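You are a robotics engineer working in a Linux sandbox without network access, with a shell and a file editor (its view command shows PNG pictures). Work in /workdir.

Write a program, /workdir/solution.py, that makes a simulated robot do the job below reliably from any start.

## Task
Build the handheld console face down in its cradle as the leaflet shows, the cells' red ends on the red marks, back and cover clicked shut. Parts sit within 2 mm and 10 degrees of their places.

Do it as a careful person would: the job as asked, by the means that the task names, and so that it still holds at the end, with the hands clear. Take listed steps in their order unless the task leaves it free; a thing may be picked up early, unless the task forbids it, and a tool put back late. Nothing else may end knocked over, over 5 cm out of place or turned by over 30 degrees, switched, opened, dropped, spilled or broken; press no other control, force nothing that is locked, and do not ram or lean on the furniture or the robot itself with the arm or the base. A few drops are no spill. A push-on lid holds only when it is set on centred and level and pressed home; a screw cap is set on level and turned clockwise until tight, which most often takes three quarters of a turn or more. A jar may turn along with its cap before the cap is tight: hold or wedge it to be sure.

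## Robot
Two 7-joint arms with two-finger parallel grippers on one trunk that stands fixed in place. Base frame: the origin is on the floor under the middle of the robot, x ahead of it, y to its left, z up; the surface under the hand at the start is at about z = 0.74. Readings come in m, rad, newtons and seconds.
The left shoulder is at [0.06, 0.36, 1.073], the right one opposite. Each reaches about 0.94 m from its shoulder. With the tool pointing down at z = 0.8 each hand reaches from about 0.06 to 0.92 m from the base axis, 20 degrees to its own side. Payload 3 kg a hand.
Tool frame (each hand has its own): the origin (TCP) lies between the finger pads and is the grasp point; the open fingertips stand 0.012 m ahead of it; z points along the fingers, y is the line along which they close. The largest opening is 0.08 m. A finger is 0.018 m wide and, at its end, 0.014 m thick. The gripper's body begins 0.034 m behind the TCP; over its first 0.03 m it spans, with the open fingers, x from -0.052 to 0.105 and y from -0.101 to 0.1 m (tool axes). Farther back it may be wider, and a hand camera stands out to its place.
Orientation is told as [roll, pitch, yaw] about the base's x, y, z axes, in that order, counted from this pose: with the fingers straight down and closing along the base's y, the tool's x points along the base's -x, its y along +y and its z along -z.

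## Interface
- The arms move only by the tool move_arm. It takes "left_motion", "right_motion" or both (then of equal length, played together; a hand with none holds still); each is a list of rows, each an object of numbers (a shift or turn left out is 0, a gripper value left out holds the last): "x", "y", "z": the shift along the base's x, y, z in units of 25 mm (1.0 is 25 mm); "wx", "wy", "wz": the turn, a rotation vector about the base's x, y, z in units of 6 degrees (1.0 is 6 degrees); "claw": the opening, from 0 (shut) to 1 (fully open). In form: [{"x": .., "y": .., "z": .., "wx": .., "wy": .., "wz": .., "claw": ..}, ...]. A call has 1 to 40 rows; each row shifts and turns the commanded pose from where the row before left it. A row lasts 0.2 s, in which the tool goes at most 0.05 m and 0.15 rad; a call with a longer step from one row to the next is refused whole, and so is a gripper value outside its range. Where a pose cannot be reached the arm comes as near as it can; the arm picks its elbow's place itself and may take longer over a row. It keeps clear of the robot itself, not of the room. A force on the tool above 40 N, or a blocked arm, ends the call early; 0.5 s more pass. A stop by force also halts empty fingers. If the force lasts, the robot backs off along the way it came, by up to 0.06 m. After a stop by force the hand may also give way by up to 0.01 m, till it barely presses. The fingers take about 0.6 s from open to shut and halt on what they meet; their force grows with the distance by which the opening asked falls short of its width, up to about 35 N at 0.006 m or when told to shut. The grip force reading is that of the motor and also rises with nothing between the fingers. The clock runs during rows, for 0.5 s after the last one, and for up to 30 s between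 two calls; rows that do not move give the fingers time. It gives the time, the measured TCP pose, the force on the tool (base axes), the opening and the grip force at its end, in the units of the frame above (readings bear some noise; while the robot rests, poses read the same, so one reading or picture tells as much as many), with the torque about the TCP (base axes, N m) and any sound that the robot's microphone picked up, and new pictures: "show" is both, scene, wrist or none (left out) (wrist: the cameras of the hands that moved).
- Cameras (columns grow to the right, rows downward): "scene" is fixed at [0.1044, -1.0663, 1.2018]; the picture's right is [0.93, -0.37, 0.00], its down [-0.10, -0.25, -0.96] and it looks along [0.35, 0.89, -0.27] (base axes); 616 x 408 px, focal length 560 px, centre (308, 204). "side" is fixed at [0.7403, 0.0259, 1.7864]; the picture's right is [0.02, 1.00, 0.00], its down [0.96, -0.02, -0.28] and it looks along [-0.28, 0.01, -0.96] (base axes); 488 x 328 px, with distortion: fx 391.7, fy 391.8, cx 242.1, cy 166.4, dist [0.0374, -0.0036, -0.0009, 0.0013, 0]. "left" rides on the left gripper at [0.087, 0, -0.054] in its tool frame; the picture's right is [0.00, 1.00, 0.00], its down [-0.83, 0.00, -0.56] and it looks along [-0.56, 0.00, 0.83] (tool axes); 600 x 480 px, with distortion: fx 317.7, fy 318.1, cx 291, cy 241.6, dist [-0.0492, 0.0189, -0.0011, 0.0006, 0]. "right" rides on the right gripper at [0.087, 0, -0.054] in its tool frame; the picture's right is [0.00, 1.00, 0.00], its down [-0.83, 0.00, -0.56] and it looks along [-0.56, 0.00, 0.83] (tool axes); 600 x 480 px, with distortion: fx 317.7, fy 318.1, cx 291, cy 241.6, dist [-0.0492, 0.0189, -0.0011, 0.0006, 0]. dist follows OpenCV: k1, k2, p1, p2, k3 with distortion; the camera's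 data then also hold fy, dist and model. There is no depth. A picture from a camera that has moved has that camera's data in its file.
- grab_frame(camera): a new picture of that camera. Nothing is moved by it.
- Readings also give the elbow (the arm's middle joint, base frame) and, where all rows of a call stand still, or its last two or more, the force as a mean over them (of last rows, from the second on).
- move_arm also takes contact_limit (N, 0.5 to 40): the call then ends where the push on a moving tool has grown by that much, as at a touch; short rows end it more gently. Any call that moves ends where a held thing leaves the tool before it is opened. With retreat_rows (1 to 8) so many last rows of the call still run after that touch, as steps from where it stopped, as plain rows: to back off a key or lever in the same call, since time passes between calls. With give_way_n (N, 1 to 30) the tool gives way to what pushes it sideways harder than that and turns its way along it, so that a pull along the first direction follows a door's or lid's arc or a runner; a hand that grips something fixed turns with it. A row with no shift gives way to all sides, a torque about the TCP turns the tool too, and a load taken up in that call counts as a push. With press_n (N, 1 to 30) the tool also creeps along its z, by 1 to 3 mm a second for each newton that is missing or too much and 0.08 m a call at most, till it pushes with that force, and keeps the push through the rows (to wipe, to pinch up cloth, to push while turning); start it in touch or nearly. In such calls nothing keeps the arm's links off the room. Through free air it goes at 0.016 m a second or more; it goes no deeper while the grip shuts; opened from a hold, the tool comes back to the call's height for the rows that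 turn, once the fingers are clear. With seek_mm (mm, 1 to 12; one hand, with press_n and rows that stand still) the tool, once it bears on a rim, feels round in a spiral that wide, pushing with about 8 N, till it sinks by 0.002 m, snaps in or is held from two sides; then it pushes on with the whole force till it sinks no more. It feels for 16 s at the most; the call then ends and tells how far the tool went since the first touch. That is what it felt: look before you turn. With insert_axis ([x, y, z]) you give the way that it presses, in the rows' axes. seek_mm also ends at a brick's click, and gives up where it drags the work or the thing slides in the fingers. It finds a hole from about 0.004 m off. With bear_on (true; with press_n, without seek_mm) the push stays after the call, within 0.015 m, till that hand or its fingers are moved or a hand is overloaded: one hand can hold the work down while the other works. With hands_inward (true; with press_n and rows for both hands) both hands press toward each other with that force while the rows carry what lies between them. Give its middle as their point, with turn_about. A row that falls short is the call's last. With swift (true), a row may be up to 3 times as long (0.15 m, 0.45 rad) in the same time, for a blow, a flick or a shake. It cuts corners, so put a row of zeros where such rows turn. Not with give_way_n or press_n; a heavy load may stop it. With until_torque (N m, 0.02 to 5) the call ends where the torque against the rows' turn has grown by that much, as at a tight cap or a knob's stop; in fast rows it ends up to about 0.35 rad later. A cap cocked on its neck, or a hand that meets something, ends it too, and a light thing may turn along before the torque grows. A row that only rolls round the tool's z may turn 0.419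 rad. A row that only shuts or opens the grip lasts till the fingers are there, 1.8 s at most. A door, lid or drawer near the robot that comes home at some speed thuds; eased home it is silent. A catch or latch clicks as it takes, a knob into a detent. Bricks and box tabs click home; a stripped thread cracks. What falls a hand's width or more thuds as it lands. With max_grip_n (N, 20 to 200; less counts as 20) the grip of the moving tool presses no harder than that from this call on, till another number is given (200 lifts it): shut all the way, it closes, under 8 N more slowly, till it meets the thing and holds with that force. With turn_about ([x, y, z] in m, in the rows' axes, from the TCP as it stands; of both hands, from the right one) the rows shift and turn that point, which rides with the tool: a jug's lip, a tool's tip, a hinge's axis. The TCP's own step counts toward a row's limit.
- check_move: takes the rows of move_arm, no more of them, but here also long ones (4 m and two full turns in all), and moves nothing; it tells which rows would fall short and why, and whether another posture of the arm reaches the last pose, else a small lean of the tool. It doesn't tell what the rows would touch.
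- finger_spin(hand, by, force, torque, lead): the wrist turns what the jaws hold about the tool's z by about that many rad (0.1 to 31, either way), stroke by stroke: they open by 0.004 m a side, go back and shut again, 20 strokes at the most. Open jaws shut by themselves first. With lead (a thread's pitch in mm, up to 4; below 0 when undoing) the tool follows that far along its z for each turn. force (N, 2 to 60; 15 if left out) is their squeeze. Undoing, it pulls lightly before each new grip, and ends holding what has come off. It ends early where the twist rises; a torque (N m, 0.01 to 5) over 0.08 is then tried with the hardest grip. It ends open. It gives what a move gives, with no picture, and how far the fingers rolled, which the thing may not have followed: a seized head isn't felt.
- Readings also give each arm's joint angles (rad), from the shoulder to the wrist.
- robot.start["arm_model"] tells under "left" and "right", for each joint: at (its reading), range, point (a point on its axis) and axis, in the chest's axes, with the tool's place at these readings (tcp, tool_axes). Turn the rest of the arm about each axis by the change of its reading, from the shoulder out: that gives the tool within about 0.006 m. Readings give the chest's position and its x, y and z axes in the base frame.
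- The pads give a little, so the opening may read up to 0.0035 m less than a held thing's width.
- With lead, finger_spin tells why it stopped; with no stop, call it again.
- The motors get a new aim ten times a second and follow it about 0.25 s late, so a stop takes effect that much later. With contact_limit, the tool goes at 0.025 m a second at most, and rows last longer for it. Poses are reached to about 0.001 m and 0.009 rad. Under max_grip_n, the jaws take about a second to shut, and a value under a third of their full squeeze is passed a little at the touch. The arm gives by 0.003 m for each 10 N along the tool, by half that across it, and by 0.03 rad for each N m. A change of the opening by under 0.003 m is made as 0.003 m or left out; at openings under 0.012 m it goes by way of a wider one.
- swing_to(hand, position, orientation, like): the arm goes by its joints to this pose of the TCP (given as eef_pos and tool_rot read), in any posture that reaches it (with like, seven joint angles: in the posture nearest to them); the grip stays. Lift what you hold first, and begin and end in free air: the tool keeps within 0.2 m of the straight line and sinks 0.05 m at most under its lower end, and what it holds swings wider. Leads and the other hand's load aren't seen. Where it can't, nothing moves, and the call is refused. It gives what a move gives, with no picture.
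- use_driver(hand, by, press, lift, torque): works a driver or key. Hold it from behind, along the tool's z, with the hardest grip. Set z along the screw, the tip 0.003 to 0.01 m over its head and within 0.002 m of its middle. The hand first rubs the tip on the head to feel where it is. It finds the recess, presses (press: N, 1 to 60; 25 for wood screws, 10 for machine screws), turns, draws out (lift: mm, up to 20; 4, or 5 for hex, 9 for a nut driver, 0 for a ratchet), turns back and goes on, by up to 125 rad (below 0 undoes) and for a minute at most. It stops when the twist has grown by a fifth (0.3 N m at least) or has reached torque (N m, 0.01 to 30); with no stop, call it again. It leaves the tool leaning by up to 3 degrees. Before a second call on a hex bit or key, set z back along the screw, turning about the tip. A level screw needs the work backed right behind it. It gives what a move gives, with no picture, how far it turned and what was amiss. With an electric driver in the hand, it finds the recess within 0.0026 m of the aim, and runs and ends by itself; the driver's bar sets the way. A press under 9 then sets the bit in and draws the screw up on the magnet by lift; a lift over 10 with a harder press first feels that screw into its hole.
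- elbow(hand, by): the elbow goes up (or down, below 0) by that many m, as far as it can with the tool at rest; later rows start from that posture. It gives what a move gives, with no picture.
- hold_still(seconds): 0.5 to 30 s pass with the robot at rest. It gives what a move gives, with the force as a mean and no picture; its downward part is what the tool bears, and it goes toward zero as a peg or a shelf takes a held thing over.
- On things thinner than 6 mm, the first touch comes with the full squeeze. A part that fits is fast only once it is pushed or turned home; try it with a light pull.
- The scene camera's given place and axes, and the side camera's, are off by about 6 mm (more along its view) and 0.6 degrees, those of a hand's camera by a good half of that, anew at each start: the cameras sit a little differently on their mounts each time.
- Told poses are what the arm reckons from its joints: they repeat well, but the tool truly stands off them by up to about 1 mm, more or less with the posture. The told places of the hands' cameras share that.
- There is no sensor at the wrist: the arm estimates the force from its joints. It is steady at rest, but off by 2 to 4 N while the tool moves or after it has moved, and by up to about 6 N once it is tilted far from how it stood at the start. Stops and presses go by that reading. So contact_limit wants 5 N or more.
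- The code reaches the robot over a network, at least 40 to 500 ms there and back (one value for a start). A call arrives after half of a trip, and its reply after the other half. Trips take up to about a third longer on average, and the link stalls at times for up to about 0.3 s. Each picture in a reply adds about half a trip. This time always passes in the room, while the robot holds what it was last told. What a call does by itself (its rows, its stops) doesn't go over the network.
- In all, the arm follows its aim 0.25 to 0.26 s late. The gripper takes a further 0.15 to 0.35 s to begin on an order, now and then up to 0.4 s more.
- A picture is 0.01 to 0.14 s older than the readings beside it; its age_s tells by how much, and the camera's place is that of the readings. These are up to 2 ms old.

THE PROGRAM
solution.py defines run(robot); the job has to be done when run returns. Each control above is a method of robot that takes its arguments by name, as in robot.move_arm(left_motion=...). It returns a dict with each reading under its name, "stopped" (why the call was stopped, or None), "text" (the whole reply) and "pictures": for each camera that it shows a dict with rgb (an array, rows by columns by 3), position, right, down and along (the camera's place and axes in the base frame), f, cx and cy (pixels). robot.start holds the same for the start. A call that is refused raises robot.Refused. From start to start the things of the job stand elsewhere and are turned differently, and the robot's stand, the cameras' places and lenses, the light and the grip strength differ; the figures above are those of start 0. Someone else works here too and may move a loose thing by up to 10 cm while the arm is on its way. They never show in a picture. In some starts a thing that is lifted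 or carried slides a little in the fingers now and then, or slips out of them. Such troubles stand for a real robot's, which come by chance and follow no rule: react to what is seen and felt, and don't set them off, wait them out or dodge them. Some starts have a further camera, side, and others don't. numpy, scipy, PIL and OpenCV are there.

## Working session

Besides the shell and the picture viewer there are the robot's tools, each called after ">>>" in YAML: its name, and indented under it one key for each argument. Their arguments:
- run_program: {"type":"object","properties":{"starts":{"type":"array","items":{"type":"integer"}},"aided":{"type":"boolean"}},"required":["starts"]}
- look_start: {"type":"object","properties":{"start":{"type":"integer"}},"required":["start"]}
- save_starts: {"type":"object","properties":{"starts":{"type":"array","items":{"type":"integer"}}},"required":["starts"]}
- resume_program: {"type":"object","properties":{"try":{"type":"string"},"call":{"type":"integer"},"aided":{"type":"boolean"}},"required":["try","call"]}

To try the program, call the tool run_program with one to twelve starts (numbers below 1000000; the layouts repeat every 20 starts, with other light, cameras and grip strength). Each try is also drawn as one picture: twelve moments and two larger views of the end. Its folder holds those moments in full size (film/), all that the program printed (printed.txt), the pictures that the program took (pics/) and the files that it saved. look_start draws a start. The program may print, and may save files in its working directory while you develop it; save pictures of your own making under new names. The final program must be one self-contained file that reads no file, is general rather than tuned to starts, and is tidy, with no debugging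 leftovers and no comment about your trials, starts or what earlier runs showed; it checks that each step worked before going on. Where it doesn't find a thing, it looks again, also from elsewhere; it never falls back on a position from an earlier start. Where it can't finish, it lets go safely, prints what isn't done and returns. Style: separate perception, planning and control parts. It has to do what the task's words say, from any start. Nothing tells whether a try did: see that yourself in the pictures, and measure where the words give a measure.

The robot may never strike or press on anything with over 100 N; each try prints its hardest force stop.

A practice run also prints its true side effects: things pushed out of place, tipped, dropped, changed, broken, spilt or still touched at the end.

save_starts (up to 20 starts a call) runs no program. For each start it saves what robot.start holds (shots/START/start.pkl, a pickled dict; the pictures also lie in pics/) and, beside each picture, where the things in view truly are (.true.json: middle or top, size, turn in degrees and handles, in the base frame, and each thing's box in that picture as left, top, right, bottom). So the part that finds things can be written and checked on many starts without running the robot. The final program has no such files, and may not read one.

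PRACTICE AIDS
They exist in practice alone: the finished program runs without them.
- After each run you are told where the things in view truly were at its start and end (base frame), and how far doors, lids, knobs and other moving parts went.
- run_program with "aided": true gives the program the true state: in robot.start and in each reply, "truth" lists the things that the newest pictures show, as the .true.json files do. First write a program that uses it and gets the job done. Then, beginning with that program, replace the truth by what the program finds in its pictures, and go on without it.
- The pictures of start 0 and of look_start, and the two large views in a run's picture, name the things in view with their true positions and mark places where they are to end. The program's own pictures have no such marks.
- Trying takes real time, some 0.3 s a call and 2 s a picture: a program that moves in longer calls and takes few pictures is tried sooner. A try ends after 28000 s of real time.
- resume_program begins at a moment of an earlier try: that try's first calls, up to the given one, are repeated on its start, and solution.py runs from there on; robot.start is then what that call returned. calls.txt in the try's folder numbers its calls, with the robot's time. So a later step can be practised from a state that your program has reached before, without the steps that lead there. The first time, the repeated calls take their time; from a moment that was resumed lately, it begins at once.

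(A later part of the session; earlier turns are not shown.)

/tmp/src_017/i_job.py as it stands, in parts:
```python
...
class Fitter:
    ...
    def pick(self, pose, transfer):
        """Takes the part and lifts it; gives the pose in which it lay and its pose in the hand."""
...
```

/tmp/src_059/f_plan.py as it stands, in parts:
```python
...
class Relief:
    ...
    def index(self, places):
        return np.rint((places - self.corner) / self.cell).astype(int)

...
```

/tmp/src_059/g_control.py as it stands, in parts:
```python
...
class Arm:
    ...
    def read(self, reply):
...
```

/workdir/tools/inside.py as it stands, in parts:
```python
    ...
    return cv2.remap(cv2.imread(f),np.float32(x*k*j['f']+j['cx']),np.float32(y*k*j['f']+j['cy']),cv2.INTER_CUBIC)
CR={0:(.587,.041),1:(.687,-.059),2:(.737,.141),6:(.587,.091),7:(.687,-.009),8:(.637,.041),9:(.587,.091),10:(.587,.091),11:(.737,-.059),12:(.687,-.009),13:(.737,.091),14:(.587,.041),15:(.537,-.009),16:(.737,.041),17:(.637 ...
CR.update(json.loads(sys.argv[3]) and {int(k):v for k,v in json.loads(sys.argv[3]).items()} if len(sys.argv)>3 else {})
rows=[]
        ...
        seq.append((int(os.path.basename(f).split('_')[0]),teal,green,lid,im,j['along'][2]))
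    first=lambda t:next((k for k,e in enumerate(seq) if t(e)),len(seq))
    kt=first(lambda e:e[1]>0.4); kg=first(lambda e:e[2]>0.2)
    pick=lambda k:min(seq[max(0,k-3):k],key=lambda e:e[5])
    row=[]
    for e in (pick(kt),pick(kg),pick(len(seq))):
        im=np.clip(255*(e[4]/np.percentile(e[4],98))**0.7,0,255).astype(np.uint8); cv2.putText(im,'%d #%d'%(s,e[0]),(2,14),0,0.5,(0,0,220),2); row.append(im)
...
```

View /workdir/view/marks.png

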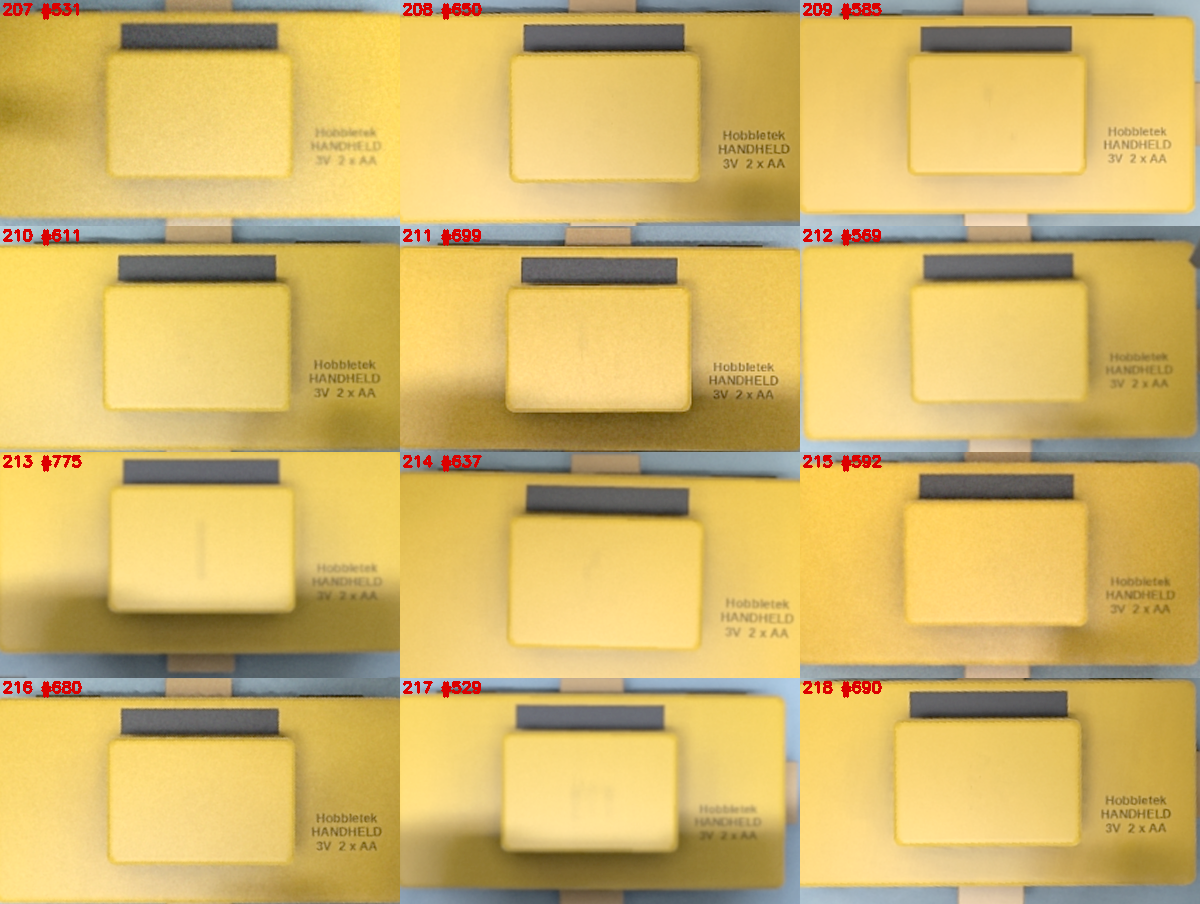

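View /workdir/runs/059_start216/film.png

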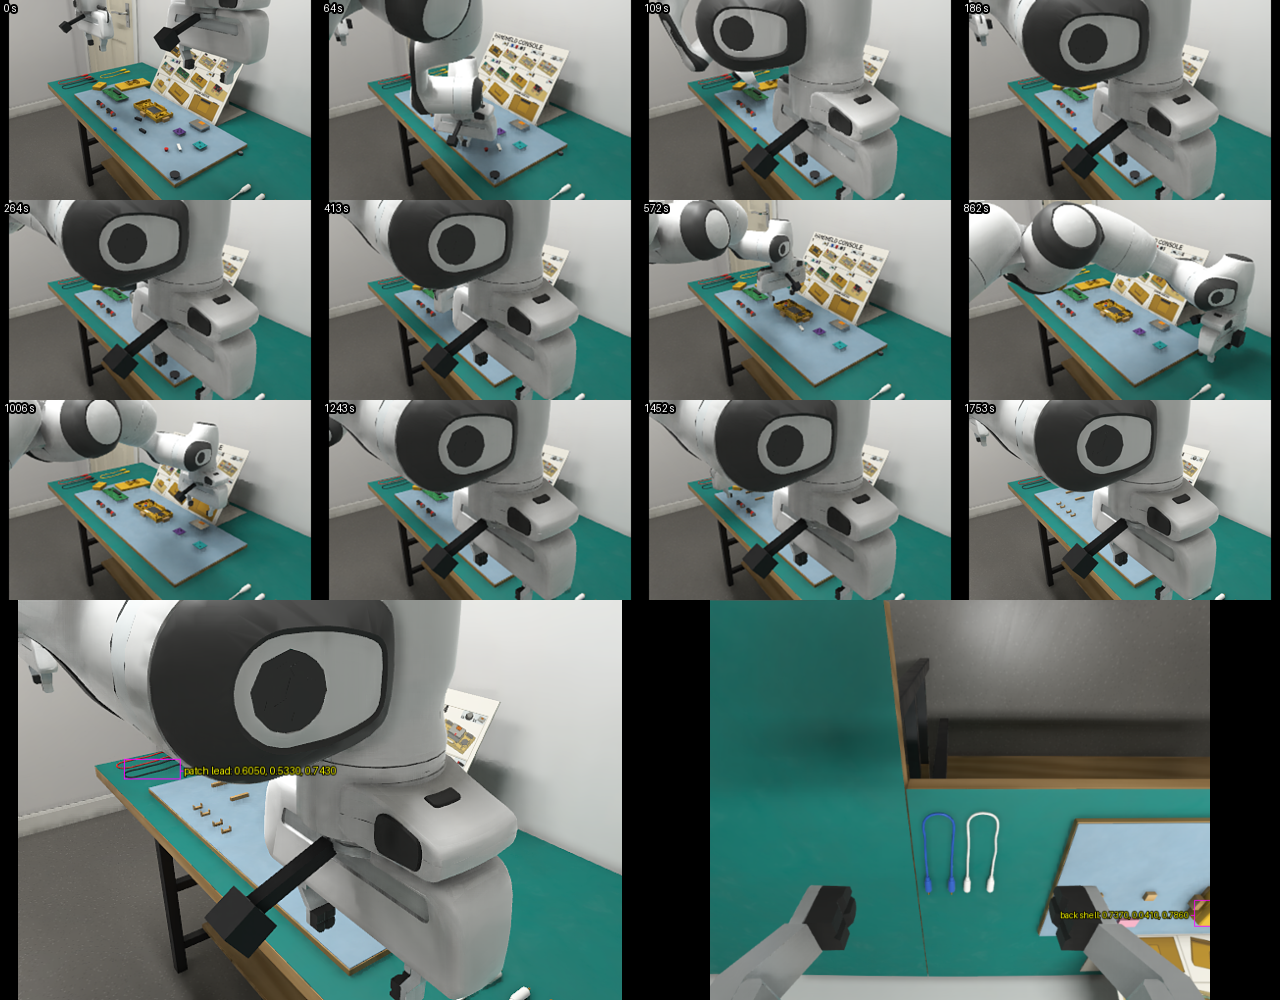

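```bash
cd /workdir && cat > tools/marks.py <<'E'
import sys,re
src=open('/workdir/tools/inside.py').read()
src=src[:src.index("    first=lambda")]+'''
    def shut(e):
        B,G,R=np.float32(e[4]).transpose(2,0,1)+3; return ((R/B>1.6)&(R>G*0.95))[70:140,40:110].mean()
    kl=next(k for k,e in enumerate(seq) if shut(e)>0.95 and k>len(seq)*0.55)
    e=min(seq[kl:kl+4],key=lambda e:e[5])
    im=np.clip(255*(e[4]/np.percentile(e[4],98))**0.7,0,255).astype(np.uint8); cv2.putText(im,'%d #%d'%(s,e[0]),(2,14),0,0.5,(0,0,220),2); rows.append(im)
cv2.imwrite('/workdir/view/marks.png',np.vstack([np.hstack(rows[k:k+3]) for k in range(0,len(rows),3)]))
'''
exec(src)
E
OMP_NUM_THREADS=1 python3 tools/marks.py 059 0:12
```

```text
(no output)
```

View /workdir/view/marks.png

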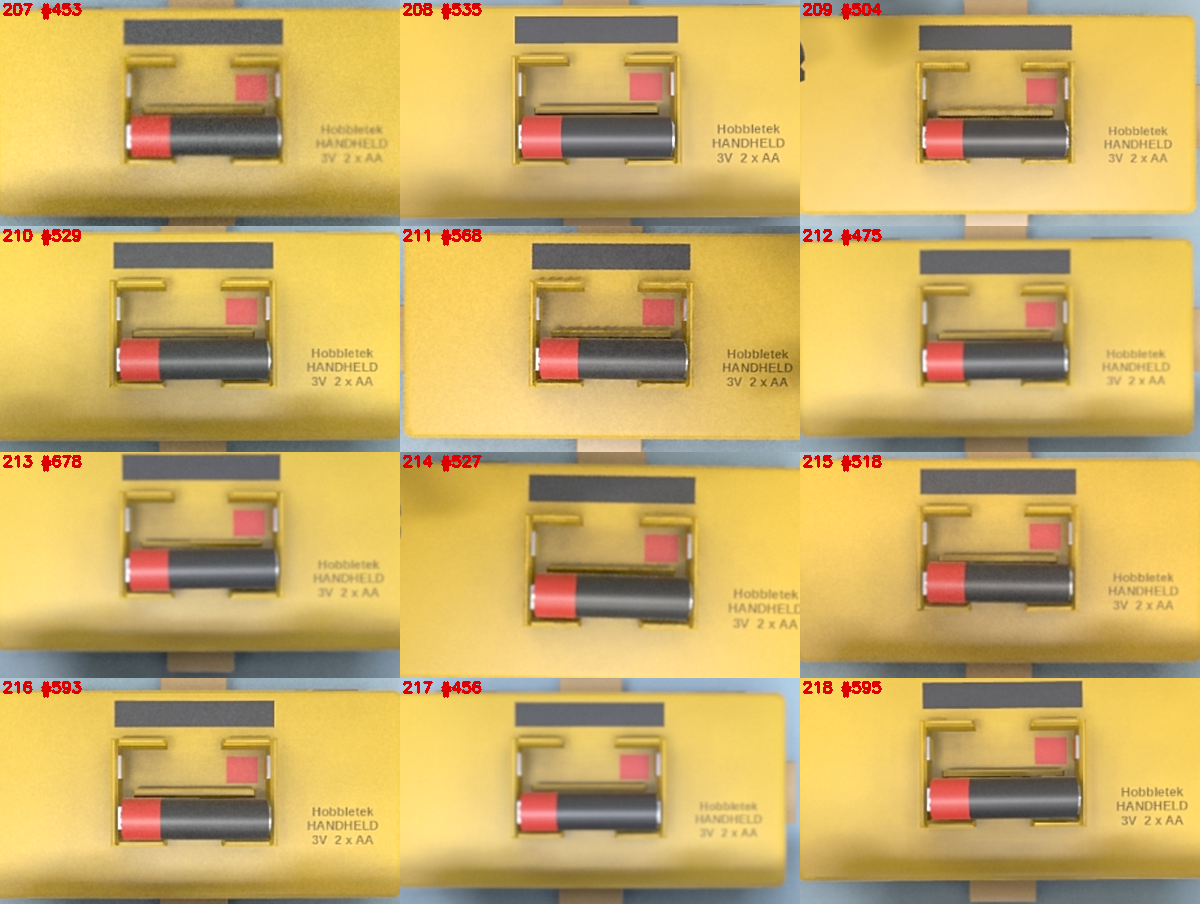

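>>> run_program:
  starts: [219,220,221,222,223,224,225,226,228,233,235,238]

```text
start 219: the program ran to its end; ended at 1325 s after 494 calls; force stops 0; side effects: none; picture: runs/060_start219/film.png
truly, at the start (base frame, m): cross key middle [0.481, -0.192, 0.759], turned -146.0 degrees; round key middle [0.467, 0.064, 0.759], turned 150.0 degrees; round key middle [0.563, -0.166, 0.759], turned -40.0 degrees; start key strip middle [0.568, -0.059, 0.759], turned -118.0 degrees; shoulder key middle [0.579, -0.275, 0.759], turned -3.0 degrees; shoulder key middle [0.512, -0.364, 0.759], turned 88.0 degrees; rubber pad middle [0.622, -0.239, 0.764], turned -90.0 degrees; rubber pad middle [0.622, -0.339, 0.764], turned -90.0 degrees; screen module middle [0.707, -0.249, 0.764], turned -90.0 degrees; loudspeaker middle [0.617, -0.174, 0.758], turned -154.0 degrees; circuit board middle [0.592, 0.171, 0.767], turned -90.0 degrees; back shell middle [0.697, 0.171, 0.765], turned -90.0 degrees; penlight cell middle [0.496, 0.116, 0.766], turned -90.0 degrees; penlight cell middle [0.496, 0.026, 0.766], turned -90.0 degrees; cell cover middle [0.451, 0.281, 0.762], turned 138.0 degrees; front shell middle [0.637, -0.059, 0.77], turned -90.0 degrees
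truly, at the end (base frame, m): cross key middle [0.642, -0.114, 0.763], turned 179.0 degrees; round key middle [0.635, -0.013, 0.763], turned -32.0 degrees; start key strip middle [0.61, -0.059, 0.763], turned -91.0 degrees; shoulder key middle [0.676, -0.114, 0.768], turned -90.0 degrees; shoulder key middle [0.676, -0.006, 0.768], turned -90.0 degrees; rubber pad middle [0.641, -0.113, 0.77], turned -89.0 degrees; rubber pad middle [0.642, -0.006, 0.77], turned -89.0 degrees; screen module middle [0.645, -0.06, 0.766], turned -90.0 degrees; loudspeaker middle [0.614, -0.004, 0.767], turned -139.0 degrees; circuit board middle [0.638, -0.059, 0.778], turned -90.0 degrees; back shell middle [0.637, -0.059, 0.786], turned -90.0 degrees; penlight cell middle [0.629, -0.059, 0.793], turned 89.0 degrees; penlight cell middle [0.647, -0.059, 0.793], turned -90.0 degrees; cell cover middle [0.637, -0.059, 0.795], turned 90.0 degrees; patch lead middle [0.506, 0.501, 0.743]; patch lead middle [0.505, -0.556, 0.743]
Trying to seat the cover: the place is taken.
The console is built.

start 220: the program ran to its end; ended at 1283 s after 465 calls; force stops 0; side effects: none; picture: runs/060_start220/film.png
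truly, at the start (base frame, m): cross key middle [0.542, 0.172, 0.759], turned 98.0 degrees; round key middle [0.536, 0.009, 0.759], turned 164.0 degrees; round key middle [0.586, -0.245, 0.759], turned -174.0 degrees; start key strip middle [0.465, -0.06, 0.759], turned 94.0 degrees; shoulder key middle [0.534, -0.268, 0.759], turned -109.0 degrees; shoulder key middle [0.616, -0.292, 0.745], turned -167.0 degrees; rubber pad middle [0.622, -0.089, 0.764], turned -90.0 degrees; rubber pad middle [0.622, -0.189, 0.764], turned -90.0 degrees; screen module middle [0.707, -0.099, 0.764], turned -90.0 degrees; loudspeaker middle [0.715, -0.25, 0.758], turned -80.0 degrees; circuit board middle [0.592, 0.321, 0.767], turned -90.0 degrees; back shell middle [0.697, 0.321, 0.765], turned -90.0 degrees; penlight cell middle [0.496, 0.266, 0.766], turned -90.0 degrees; penlight cell middle [0.496, 0.176, 0.766], turned -90.0 degrees; cell cover middle [0.485, 0.432, 0.763], turned 68.0 degrees; front shell middle [0.637, 0.091, 0.77], turned -90.0 degrees
truly, at the end (base frame, m): cross key middle [0.642, 0.037, 0.763], turned 90.0 degrees; start key strip middle [0.61, 0.091, 0.763], turned 90.0 degrees; shoulder key middle [0.676, 0.146, 0.768], turned -90.0 degrees; shoulder key middle [0.676, 0.038, 0.768], turned -90.0 degrees; rubber pad middle [0.642, 0.038, 0.77], turned -88.0 degrees; rubber pad middle [0.642, 0.146, 0.77], turned -88.0 degrees; screen module middle [0.646, 0.092, 0.766], turned -90.0 degrees; loudspeaker middle [0.612, 0.147, 0.767], turned -43.0 degrees; circuit board middle [0.638, 0.091, 0.778], turned -90.0 degrees; back shell middle [0.637, 0.092, 0.786], turned -90.0 degrees; penlight cell middle [0.629, 0.091, 0.793], turned 90.0 degrees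; penlight cell middle [0.647, 0.092, 0.793], turned -90.0 degrees; cell cover middle [0.637, 0.092, 0.795], turned 90.0 degrees; patch lead middle [0.506, -0.475, 0.743]; patch lead middle [0.505, 0.583, 0.743]; patch lead middle [0.505, -0.406, 0.743]
The console is built.

start 221: the program ran to its end; ended at 1299 s after 517 calls; force stops 0; side effects: none; picture: runs/060_start221/film.png
truly, at the start (base frame, m): cross key middle [0.512, -0.396, 0.759], turned -167.0 degrees; round key middle [0.616, -0.04, 0.759], turned 13.0 degrees; round key middle [0.571, -0.392, 0.759], turned 82.0 degrees; start key strip middle [0.607, -0.149, 0.759], turned 141.0 degrees; shoulder key middle [0.599, -0.104, 0.759], turned 80.0 degrees; shoulder key middle [0.57, -0.304, 0.759], turned 51.0 degrees; rubber pad middle [0.672, -0.239, 0.764], turned -90.0 degrees; rubber pad middle [0.672, -0.339, 0.764], turned -90.0 degrees; screen module middle [0.757, -0.249, 0.764], turned -90.0 degrees; loudspeaker middle [0.831, -0.358, 0.744], turned 104.0 degrees; circuit board middle [0.642, 0.171, 0.767], turned -90.0 degrees; back shell middle [0.779, 0.232, 0.765], turned 13.0 degrees; penlight cell middle [0.546, 0.116, 0.766], turned -90.0 degrees; penlight cell middle [0.546, 0.026, 0.766], turned -90.0 degrees; cell cover middle [0.517, 0.274, 0.763], turned -117.0 degrees; handheld project board middle [0.657, -0.059, 0.754], turned -90.0 degrees
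truly, at the end (base frame, m): cross key middle [0.692, -0.113, 0.763], turned 180.0 degrees; start key strip middle [0.661, -0.059, 0.763], turned 90.0 degrees; shoulder key middle [0.726, -0.005, 0.768], turned -90.0 degrees; shoulder key middle [0.727, -0.113, 0.768], turned -90.0 degrees; rubber pad middle [0.692, -0.113, 0.77], turned -88.0 degrees; rubber pad middle [0.692, -0.005, 0.77], turned -88.0 degrees; screen module middle [0.695, -0.059, 0.766], turned -90.0 degrees; circuit board middle [0.688, -0.059, 0.778], turned -90.0 degrees; back shell middle [0.688, -0.059, 0.786], turned -90.0 degrees; penlight cell middle [0.679, -0.059, 0.793], turned 90.0 degrees; penlight cell middle [0.697, -0.059, 0.793], turned -89.0 degrees; cell cover middle [0.688, -0.059, 0.795], turned -90.0 degrees; patch lead middle [0.556, 0.501, 0.743]; patch lead middle [0.555, -0.556, 0.743]; patch lead middle [0.555, 0.433, 0.743]; patch lead middle [0.556, -0.625, 0.743]
The console is built.

start 222: the program ran to its end; ended at 1379 s after 541 calls; force stops 0; side effects: none; picture: runs/060_start222/film.png
truly, at the start (base frame, m): cross key middle [0.676, -0.242, 0.745], turned -102.0 degrees; round key middle [0.54, -0.051, 0.745], turned -125.0 degrees; round key middle [0.582, 0.177, 0.759], turned 89.0 degrees; start key strip middle [0.56, -0.185, 0.759], turned -1.0 degrees; shoulder key middle [0.647, 0.107, 0.759], turned -154.0 degrees; shoulder key middle [0.639, -0.188, 0.759], turned -50.0 degrees; rubber pad middle [0.722, -0.039, 0.764], turned -90.0 degrees; rubber pad middle [0.722, -0.139, 0.764], turned -90.0 degrees; screen module middle [0.807, -0.049, 0.764], turned -90.0 degrees; loudspeaker middle [0.859, -0.094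, 0.758], turned -139.0 degrees; circuit board middle [0.692, 0.371, 0.767], turned -90.0 degrees; back shell middle [0.825, 0.454, 0.765], turned 81.0 degrees; penlight cell middle [0.596, 0.316, 0.766], turned -90.0 degrees; penlight cell middle [0.596, 0.226, 0.766], turned -90.0 degrees; cell cover middle [0.561, 0.424, 0.763], turned 63.0 degrees; front shell middle [0.737, 0.141, 0.77], turned -90.0 degrees
truly, at the end (base frame, m): cross key middle [0.741, 0.086, 0.763], turned -90.0 degrees; start key strip middle [0.711, 0.141, 0.763], turned 90.0 degrees; shoulder key middle [0.776, 0.087, 0.768], turned -91.0 degrees; rubber pad middle [0.741, 0.087, 0.77], turned -89.0 degrees; rubber pad middle [0.742, 0.195, 0.77], turned -88.0 degrees; screen module middle [0.745, 0.141, 0.766], turned -90.0 degrees; loudspeaker middle [0.713, 0.195, 0.767], turned -119.0 degrees; circuit board middle [0.738, 0.141, 0.778], turned -90.0 degrees; back shell middle [0.738, 0.141, 0.786], turned -90.0 degrees; penlight cell middle [0.729, 0.141, 0.793], turned 90.0 degrees; penlight cell middle [0.747, 0.141, 0.793], turned -90.0 degrees; cell cover middle [0.738, 0.141, 0.795], turned 90.0 degrees; patch lead middle [0.606, -0.425, 0.743]; patch lead middle [0.605, 0.633, 0.743]; patch lead middle [0.605, -0.356, 0.743]; patch lead middle [0.605, 0.701, 0.743]
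The console is built.

start 223: the program ran to its end; ended at 1506 s after 607 calls; force stops 0; side effects: none; picture: runs/060_start223/film.png
truly, at the start (base frame, m): cross key middle [0.511, 0.033, 0.759], turned -160.0 degrees; round key middle [0.542, -0.067, 0.759], turned 14.0 degrees; round key middle [0.391, 0.249, 0.746], turned 143.0 degrees; start key strip middle [0.392, -0.285, 0.744], turned 85.0 degrees; shoulder key middle [0.391, -0.166, 0.753], turned -171.0 degrees; shoulder key middle [0.455, -0.333, 0.745], turned 0.0 degrees; rubber pad middle [0.572, -0.139, 0.764], turned -90.0 degrees; rubber pad middle [0.572, -0.239, 0.764], turned -90.0 degrees; screen module middle [0.657, -0.149, 0.764], turned -90.0 degrees; loudspeaker middle [0.703, -0.259, 0.758], turned 7.0 degrees; circuit board middle [0.542, 0.271, 0.767], turned -90.0 degrees; back shell middle [0.663, 0.369, 0.765], turned 95.0 degrees; penlight cell middle [0.446, 0.216, 0.766], turned -90.0 degrees; penlight cell middle [0.446, 0.126, 0.766], turned -90.0 degrees; cell cover middle [0.406, 0.385, 0.757], turned 56.0 degrees; front shell middle [0.587, 0.041, 0.77], turned -90.0 degrees
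truly, at the end (base frame, m): cross key middle [0.591, -0.012, 0.763], turned -90.0 degrees; start key strip middle [0.56, 0.042, 0.763], turned -90.0 degrees; shoulder key middle [0.626, -0.013, 0.768], turned -91.0 degrees; shoulder key middle [0.626, 0.096, 0.768], turned -90.0 degrees; rubber pad middle [0.591, -0.012, 0.77], turned -89.0 degrees; rubber pad middle [0.591, 0.095, 0.77], turned -89.0 degrees; screen module middle [0.595, 0.042, 0.766], turned -90.0 degrees; loudspeaker middle [0.563, 0.097, 0.767], turned 47.0 degrees; circuit board middle [0.587, 0.042, 0.778], turned -90.0 degrees; back shell middle [0.587, 0.041, 0.786], turned -90.0 degrees; penlight cell middle [0.578, 0.041, 0.793], turned 90.0 degrees; penlight cell middle [0.596, 0.041, 0.793], turned -89.0 degrees; cell cover middle [0.587, 0.041, 0.795], turned 90.0 degrees; patch lead middle [0.455, -0.525, 0.743]; patch lead middle [0.455, -0.456, 0.743]; monitor plug middle [0.551, -0.505, 0.746], turned -90.0 degrees
Trying to seat the left shoulder key: the part has slid in the fingers.
Trying to seat the far cell: the part has slid in the fingers.
Trying to seat the cover: the place is taken.
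The console is built.

start 224: the program ran to its end; ended at 1423 s after 551 calls; force stops 0; side effects: none; picture: runs/060_start224/film.png
truly, at the start (base frame, m): cross key middle [0.462, -0.036, 0.759], turned 87.0 degrees; round key middle [0.544, -0.139, 0.759], turned 67.0 degrees; round key middle [0.499, -0.144, 0.759], turned 165.0 degrees; start key strip middle [0.604, -0.141, 0.759], turned 162.0 degrees; shoulder key middle [0.57, -0.397, 0.745], turned 148.0 degrees; shoulder key middle [0.524, -0.244, 0.759], turned 94.0 degrees; rubber pad middle [0.622, -0.189, 0.764], turned -90.0 degrees; rubber pad middle [0.622, -0.289, 0.764], turned -90.0 degrees; screen module middle [0.707, -0.199, 0.764], turned -90.0 degrees; loudspeaker middle [0.697, -0.355, 0.758], turned 104.0 degrees; circuit board middle [0.592, 0.221, 0.767], turned -90.0 degrees; back shell middle [0.697, 0.221, 0.765], turned -90.0 degrees; penlight cell middle [0.496, 0.166, 0.766], turned -90.0 degrees; penlight cell middle [0.496, 0.076, 0.766], turned -90.0 degrees; cell cover middle [0.588, 0.356, 0.761], turned 166.0 degrees; front shell middle [0.637, -0.009, 0.77], turned -90.0 degrees
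truly, at the end (base frame, m): cross key middle [0.641, -0.063, 0.763], turned 90.0 degrees; start key strip middle [0.61, -0.009, 0.763], turned 90.0 degrees; shoulder key middle [0.676, -0.063, 0.768], turned -90.0 degrees; shoulder key middle [0.677, 0.045, 0.768], turned -91.0 degrees; rubber pad middle [0.641, -0.063, 0.77], turned -89.0 degrees; rubber pad middle [0.642, 0.045, 0.77], turned -89.0 degrees; screen module middle [0.645, -0.009, 0.766], turned -90.0 degrees; loudspeaker middle [0.613, 0.046, 0.767], turned 136.0 degrees; circuit board middle [0.637, -0.009, 0.778], turned -90.0 degrees; back shell middle [0.637, -0.009, 0.786], turned -90.0 degrees; penlight cell middle [0.629, -0.009, 0.793], turned 90.0 degrees; penlight cell middle [0.647, -0.009, 0.793], turned -90.0 degrees; cell cover middle [0.637, -0.009, 0.795], turned 90.0 degrees; patch lead middle [0.505, -0.506, 0.743]; patch lead middle [0.505, 0.483, 0.743]; patch lead middle [0.506, 0.551, 0.743]
Trying to seat the cover: the place is taken.
The console is built.

start 225: the program ran to its end; ended at 1368 s after 520 calls; force stops 0; side effects: none; picture: runs/060_start225/film.png
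truly, at the start (base frame, m): cross key middle [0.404, -0.097, 0.759], turned -27.0 degrees; round key middle [0.424, -0.168, 0.759], turned -1.0 degrees; round key middle [0.501, -0.003, 0.759], turned 59.0 degrees; start key strip middle [0.467, -0.389, 0.745], turned 116.0 degrees; shoulder key middle [0.508, 0.115, 0.759], turned -2.0 degrees; shoulder key middle [0.467, -0.097, 0.759], turned 93.0 degrees; rubber pad middle [0.572, -0.189, 0.764], turned -90.0 degrees; rubber pad middle [0.572, -0.289, 0.764], turned -90.0 degrees; screen module middle [0.657, -0.199, 0.764], turned -90.0 degrees; loudspeaker middle [0.69, -0.111, 0.758], turned -167.0 degrees; circuit board middle [0.542, 0.221, 0.767], turned -90.0 degrees; back shell middle [0.647, 0.221, 0.765], turned -90.0 degrees; penlight cell middle [0.446, 0.166, 0.766], turned -90.0 degrees; penlight cell middle [0.446, 0.076, 0.766], turned -90.0 degrees; cell cover middle [0.42, 0.348, 0.761], turned -29.0 degrees; front shell middle [0.587, -0.009, 0.77], turned -90.0 degrees
truly, at the end (base frame, m): cross key middle [0.592, -0.063, 0.763], turned 0.0 degrees; round key middle [0.599, 0.053, 0.763], turned 14.0 degrees; start key strip middle [0.561, -0.009, 0.763], turned 90.0 degrees; shoulder key middle [0.626, 0.045, 0.768], turned -90.0 degrees; shoulder key middle [0.626, -0.063, 0.768], turned -89.0 degrees; rubber pad middle [0.592, -0.063, 0.77], turned -89.0 degrees; rubber pad middle [0.592, 0.045, 0.77], turned -89.0 degrees; screen module middle [0.595, -0.009, 0.766], turned -90.0 degrees; loudspeaker middle [0.563, 0.046, 0.767], turned -141.0 degrees; circuit board middle [0.588, -0.009, 0.778], turned -90.0 degrees; back shell middle [0.588, -0.009, 0.786], turned -90.0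 degrees; penlight cell middle [0.579, -0.009, 0.793], turned 89.0 degrees; penlight cell middle [0.597, -0.009, 0.793], turned -89.0 degrees; cell cover middle [0.588, -0.009, 0.795], turned -90.0 degrees; patch lead middle [0.455, -0.506, 0.743]; patch lead middle [0.455, 0.483, 0.743]
Trying to seat the right shoulder key: the part slipped out of the fingers.
Trying to seat the cover: the place is taken.
The console is built.

start 226: the program ran to its end; ended at 1360 s after 514 calls; force stops 0; side effects: none; picture: runs/060_start226/film.png
truly, at the start (base frame, m): cross key middle [0.405, -0.055, 0.759], turned 115.0 degrees; round key middle [0.475, 0.189, 0.759], turned -98.0 degrees; round key middle [0.45, 0.114, 0.759], turned -173.0 degrees; start key strip middle [0.51, 0.026, 0.759], turned 132.0 degrees; shoulder key middle [0.477, -0.186, 0.759], turned -123.0 degrees; shoulder key middle [0.477, -0.289, 0.745], turned -178.0 degrees; rubber pad middle [0.572, -0.089, 0.764], turned -90.0 degrees; rubber pad middle [0.572, -0.189, 0.764], turned -90.0 degrees; screen module middle [0.657, -0.099, 0.764], turned -90.0 degrees; loudspeaker middle [0.737, -0.238, 0.748], turned -104.0 degrees; circuit board middle [0.542, 0.321, 0.767], turned -90.0 degrees; back shell middle [0.647, 0.321, 0.765], turned -90.0 degrees; penlight cell middle [0.446, 0.266, 0.766], turned -90.0 degrees; penlight cell middle [0.446, 0.176, 0.766], turned -90.0 degrees; cell cover middle [0.485, 0.45, 0.763], turned -137.0 degrees; front shell middle [0.587, 0.091, 0.77], turned -90.0 degrees
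truly, at the end (base frame, m): cross key middle [0.591, 0.038, 0.763], turned 91.0 degrees; start key strip middle [0.56, 0.091, 0.763], turned 90.0 degrees; shoulder key middle [0.625, 0.038, 0.768], turned -90.0 degrees; shoulder key middle [0.625, 0.146, 0.768], turned -89.0 degrees; rubber pad middle [0.591, 0.038, 0.77], turned -89.0 degrees; rubber pad middle [0.591, 0.145, 0.77], turned -89.0 degrees; screen module middle [0.594, 0.091, 0.766], turned -90.0 degrees; circuit board middle [0.587, 0.091, 0.778], turned -90.0 degrees; back shell middle [0.587, 0.092, 0.786], turned -90.0 degrees; penlight cell middle [0.578, 0.092, 0.793], turned 90.0 degrees; penlight cell middle [0.596, 0.092, 0.793], turned -90.0 degrees; cell cover middle [0.587, 0.092, 0.795], turned -90.0 degrees; patch lead middle [0.456, -0.475, 0.743]; patch lead middle [0.455, 0.583, 0.743]; patch lead middle [0.455, -0.406, 0.743]; monitor plug middle [0.551, -0.497, 0.746], turned -90.0 degrees
The console is built.

start 228: the program ran to its end; ended at 1556 s after 591 calls; force stops 0; side effects: none; picture: runs/060_start228/film.png
truly, at the start (base frame, m): cross key middle [0.443, -0.073, 0.751], turned -87.0 degrees; round key middle [0.565, 0.132, 0.759], turned -105.0 degrees; round key middle [0.528, -0.02, 0.759], turned 158.0 degrees; start key strip middle [0.48, -0.331, 0.744], turned -41.0 degrees; shoulder key middle [0.428, 0.137, 0.745], turned -82.0 degrees; shoulder key middle [0.585, -0.18, 0.759], turned -172.0 degrees; rubber pad middle [0.622, -0.139, 0.764], turned -90.0 degrees; rubber pad middle [0.622, -0.239, 0.764], turned -90.0 degrees; screen module middle [0.707, -0.149, 0.764], turned -90.0 degrees; loudspeaker middle [0.72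, -0.296, 0.758], turned 81.0 degrees; circuit board middle [0.592, 0.271, 0.767], turned -90.0 degrees; back shell middle [0.706, 0.362, 0.765], turned 104.0 degrees; penlight cell middle [0.496, 0.216, 0.766], turned -90.0 degrees; penlight cell middle [0.496, 0.126, 0.766], turned -90.0 degrees; cell cover middle [0.579, 0.41, 0.759], turned -7.0 degrees; front shell middle [0.637, 0.041, 0.77], turned -90.0 degrees
truly, at the end (base frame, m): cross key middle [0.641, -0.013, 0.763], turned -90.0 degrees; start key strip middle [0.61, 0.041, 0.763], turned 89.0 degrees; shoulder key middle [0.676, 0.094, 0.768], turned -90.0 degrees; rubber pad middle [0.641, -0.013, 0.77], turned -89.0 degrees; rubber pad middle [0.642, 0.095, 0.77], turned -89.0 degrees; screen module middle [0.645, 0.041, 0.766], turned -90.0 degrees; loudspeaker middle [0.613, 0.096, 0.767], turned 118.0 degrees; circuit board middle [0.637, 0.041, 0.778], turned -90.0 degrees; back shell middle [0.637, 0.041, 0.786], turned -90.0 degrees; cell cover middle [0.637, 0.041, 0.795], turned -90.0 degrees; patch lead middle [0.506, -0.525, 0.743]; patch lead middle [0.505, 0.533, 0.743]; patch lead middle [0.505, -0.456, 0.743]; patch lead middle [0.506, 0.601, 0.743]; monitor plug middle [0.601, -0.505, 0.746], turned -90.0 degrees; power plug middle [0.599, 0.512, 0.746], turned -90.0 degrees
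Trying to seat the near cell: the part slipped out of the fingers.
Trying to seat the cover: the place is taken.
The console is built.

start 233: the program ran to its end; ended at 1705 s after 623 calls; force stops 0; side effects: none; picture: runs/060_start233/film.png
truly, at the start (base frame, m): cross key middle [0.534, 0.09, 0.745], turned 85.0 degrees; round key middle [0.595, -0.067, 0.759], turned 59.0 degrees; round key middle [0.67, -0.235, 0.759], turned 112.0 degrees; start key strip middle [0.555, -0.06, 0.759], turned -43.0 degrees; shoulder key middle [0.656, 0.062, 0.759], turned 80.0 degrees; shoulder key middle [0.539, -0.167, 0.745], turned 71.0 degrees; rubber pad middle [0.722, -0.089, 0.764], turned -90.0 degrees; rubber pad middle [0.722, -0.189, 0.764], turned -90.0 degrees; screen module middle [0.807, -0.099, 0.764], turned -90.0 degrees; loudspeaker middle [0.799, -0.258, 0.758], turned -166.0 degrees; circuit board middle [0.692, 0.321, 0.767], turned -90.0 degrees; back shell middle [0.785, 0.314, 0.765], turned -88.0 degrees; penlight cell middle [0.596, 0.266, 0.766], turned -90.0 degrees; penlight cell middle [0.596, 0.176, 0.766], turned -90.0 degrees; cell cover middle [0.651, 0.433, 0.763], turned -169.0 degrees; patch lead middle [0.605, -0.406, 0.743]
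truly, at the end (base frame, m): cross key middle [0.741, 0.036, 0.763], turned 180.0 degrees; start key strip middle [0.71, 0.09, 0.763], turned -90.0 degrees; shoulder key middle [0.776, 0.144, 0.768], turned -90.0 degrees; shoulder key middle [0.775, 0.037, 0.768], turned -90.0 degrees; rubber pad middle [0.741, 0.036, 0.77], turned -88.0 degrees; rubber pad middle [0.742, 0.144, 0.77], turned -89.0 degrees; screen module middle [0.745, 0.09, 0.766], turned -89.0 degrees; loudspeaker middle [0.713, 0.146, 0.767], turned -170.0 degrees; circuit board middle [0.737, 0.091, 0.778], turned -90.0 degrees; back shell middle [0.737, 0.09, 0.786], turned -90.0 degrees; penlight cell middle [0.728, 0.09, 0.793], turned 90.0 degrees; penlight cell middle [0.746, 0.09, 0.793], turned -90.0 degrees; cell cover middle [0.737, 0.09, 0.795], turned 90.0 degrees; patch lead middle [0.605, -0.475, 0.743]; patch lead middle [0.605, -0.406, 0.743]; monitor plug middle [0.701, -0.497, 0.746], turned -90.0 degrees
Trying to seat the cross key: the part is not where it was.
The console is built.

start 235: the program ran to its end; ended at 1334 s after 547 calls; force stops 0; side effects: none; picture: runs/060_start235/film.png
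truly, at the start (base frame, m): cross key middle [0.676, -0.289, 0.745], turned -17.0 degrees; round key middle [0.497, 0.127, 0.759], turned 107.0 degrees; round key middle [0.441, 0.135, 0.759], turned -178.0 degrees; start key strip middle [0.445, -0.007, 0.759], turned 100.0 degrees; shoulder key middle [0.44, -0.385, 0.744], turned -52.0 degrees; shoulder key middle [0.383, -0.055, 0.759], turned 7.0 degrees; rubber pad middle [0.522, -0.189, 0.764], turned -90.0 degrees; rubber pad middle [0.522, -0.289, 0.764], turned -90.0 degrees; screen module middle [0.607, -0.199, 0.764], turned -90.0 degrees; loudspeaker middle [0.566, -0.135, 0.758], turned 91.0 degrees; circuit board middle [0.492, 0.221, 0.767], turned -90.0 degrees; back shell middle [0.597, 0.221, 0.765], turned -90.0 degrees; penlight cell middle [0.396, 0.166, 0.766], turned -90.0 degrees; penlight cell middle [0.396, 0.076, 0.766], turned -90.0 degrees; cell cover middle [0.397, 0.35, 0.763], turned 0.0 degrees; front shell middle [0.537, -0.009, 0.77], turned -90.0 degrees
truly, at the end (base frame, m): cross key middle [0.541, -0.063, 0.763], turned -1.0 degrees; round key middle [0.548, 0.053, 0.763], turned 104.0 degrees; round key middle [0.536, 0.037, 0.763], turned 145.0 degrees; start key strip middle [0.51, -0.009, 0.763], turned 90.0 degrees; shoulder key middle [0.576, 0.044, 0.768], turned -90.0 degrees; shoulder key middle [0.576, -0.063, 0.768], turned -90.0 degrees; rubber pad middle [0.541, -0.063, 0.77], turned -89.0 degrees; rubber pad middle [0.542, 0.045, 0.77], turned -88.0 degrees; screen module middle [0.545, -0.009, 0.766], turned -90.0 degrees; loudspeaker middle [0.513, 0.046, 0.767], turned 112.0 degrees; circuit board middle [0.538, -0.01, 0.778], turned -90.0 degrees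; back shell middle [0.538, -0.009, 0.786], turned -90.0 degrees; penlight cell middle [0.529, -0.009, 0.793], turned 90.0 degrees; penlight cell middle [0.547, -0.009, 0.793], turned -90.0 degrees; cell cover middle [0.538, -0.009, 0.795], turned -90.0 degrees; patch lead middle [0.405, -0.506, 0.743]
Trying to seat the left shoulder key: the part slipped out of the fingers.
Trying to seat the left shoulder key: the part slipped out of the fingers.
Trying to seat the far cell: the part slipped out of the fingers.
The console is built.

start 238: the program ran to its end; ended at 1578 s after 620 calls; force stops 0; side effects: none; picture: runs/060_start238/film.png
truly, at the start (base frame, m): cross key middle [0.445, -0.191, 0.752], turned -2.0 degrees; round key middle [0.565, -0.127, 0.759], turned -167.0 degrees; round key middle [0.466, -0.264, 0.759], turned 93.0 degrees; start key strip middle [0.526, -0.222, 0.759], turned 149.0 degrees; shoulder key middle [0.438, -0.079, 0.748], turned 173.0 degrees; shoulder key middle [0.534, -0.259, 0.759], turned -33.0 degrees; rubber pad middle [0.622, -0.089, 0.764], turned -90.0 degrees; rubber pad middle [0.622, -0.189, 0.764], turned -90.0 degrees; screen module middle [0.707, -0.099, 0.764], turned -90.0 degrees; loudspeaker middle [0.65, -0.286, 0.748], turned 171.0 degrees; circuit board middle [0.592, 0.321, 0.767], turned -90.0 degrees; back shell middle [0.736, 0.409, 0.765], turned 58.0 degrees; penlight cell middle [0.496, 0.266, 0.766], turned -90.0 degrees; penlight cell middle [0.496, 0.176, 0.766], turned -90.0 degrees; cell cover middle [0.443, 0.448, 0.756], turned -126.0 degrees; phono plug middle [0.598, -0.385, 0.746], turned -90.0 degrees
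truly, at the end (base frame, m): cross key middle [0.642, 0.036, 0.763], turned -1.0 degrees; shoulder key middle [0.676, 0.145, 0.768], turned -89.0 degrees; rubber pad middle [0.642, 0.145, 0.77], turned -88.0 degrees; screen module middle [0.646, 0.09, 0.766], turned -90.0 degrees; circuit board middle [0.638, 0.091, 0.778], turned -90.0 degrees; back shell middle [0.638, 0.091, 0.786], turned -90.0 degrees; penlight cell middle [0.629, 0.091, 0.793], turned 90.0 degrees; penlight cell middle [0.647, 0.091, 0.793], turned -89.0 degrees; cell cover middle [0.638, 0.091, 0.795], turned -90.0 degrees; patch lead middle [0.505, -0.475, 0.743]; patch lead middle [0.505, 0.583, 0.743]; patch lead middle [0.505, -0.406, 0.743]; patch lead middle [0.506, 0.651, 0.743]; monitor plug middle [0.601, -0.497, 0.746], turned -90.0 degrees; monitor plug middle [0.601, -0.455, 0.746], turned -90.0 degrees; power plug middle [0.599, 0.562, 0.746], turned -90.0 degrees
Trying to seat the cover: the place is taken.
The console is built.
```

```bash
cd /workdir && python3 - <<'E'
s=open('tools/inside.py').read()
s=s.replace("CR={0:(.587,.041),","CR={0:(.637,.091),3:(.587,.041),4:(.637,-.009),5:(.587,-.009),")
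s=s.replace("""    kt=first(lambda e:e[1]>0.4); kg=first(lambda e:e[2]>0.2)
""","""    def ch(e): return np.float32(cv2.blur(e[4],(5,5))).transpose(2,0,1)+3
    def teal(e): B,G,R=ch(e); return ((G/R>1.6)&(B/G>0.8))[70:140,40:110].mean()
    def purple(e): B,G,R=ch(e); return ((R/G>1.2)&(B/G>1.4))[70:140,290:360].mean()
    def red(e): B,G,R=ch(e); return ((R/G>2.2)&(R/B>2))[60:170,130:270].mean()
    def blue(e): B,G,R=ch(e); return ((B/R>1.8)&(B/G>1.4))[100:150,70:120].mean()
    last=lambda t:1+max(k for k,e in enumerate(seq) if t(e))
    kt=last(lambda e:blue(e)>0.15); kg=last(lambda e:purple(e)>0.4 and teal(e)>0.4); kc=last(lambda e:red(e)>0.1)
""").replace("pick(len(seq))","pick(kc)").replace("seq[max(0,k-3):k]","seq[max(0,k-2):k]")
open('tools/inside.py','w').write(s)
E
OMP_NUM_THREADS=1 python3 tools/inside.py 060 0:6 && cp view/inside.png view/inside_a.png && OMP_NUM_THREADS=1 python3 tools/inside.py 060 6:12 && cp view/inside.png view/inside_b.png; cat runs/059_*/printed.txt runs/060_*/printed.txt | sed 's/.*: //' | sort | uniq -c; grep -l "slipped" runs/059_*/printed.txt runs/060_*/printed.txt | wc -l; cmp solution.py /tmp/solution_059.py && echo same
```

```text
     24 The console is built.
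      1 the hand was stopped.
      4 the part did not go in.
      8 the part has slid in the fingers.
      1 the part is not where it was.
     18 the part slipped out of the fingers.
      8 the place is taken.
8
same
```

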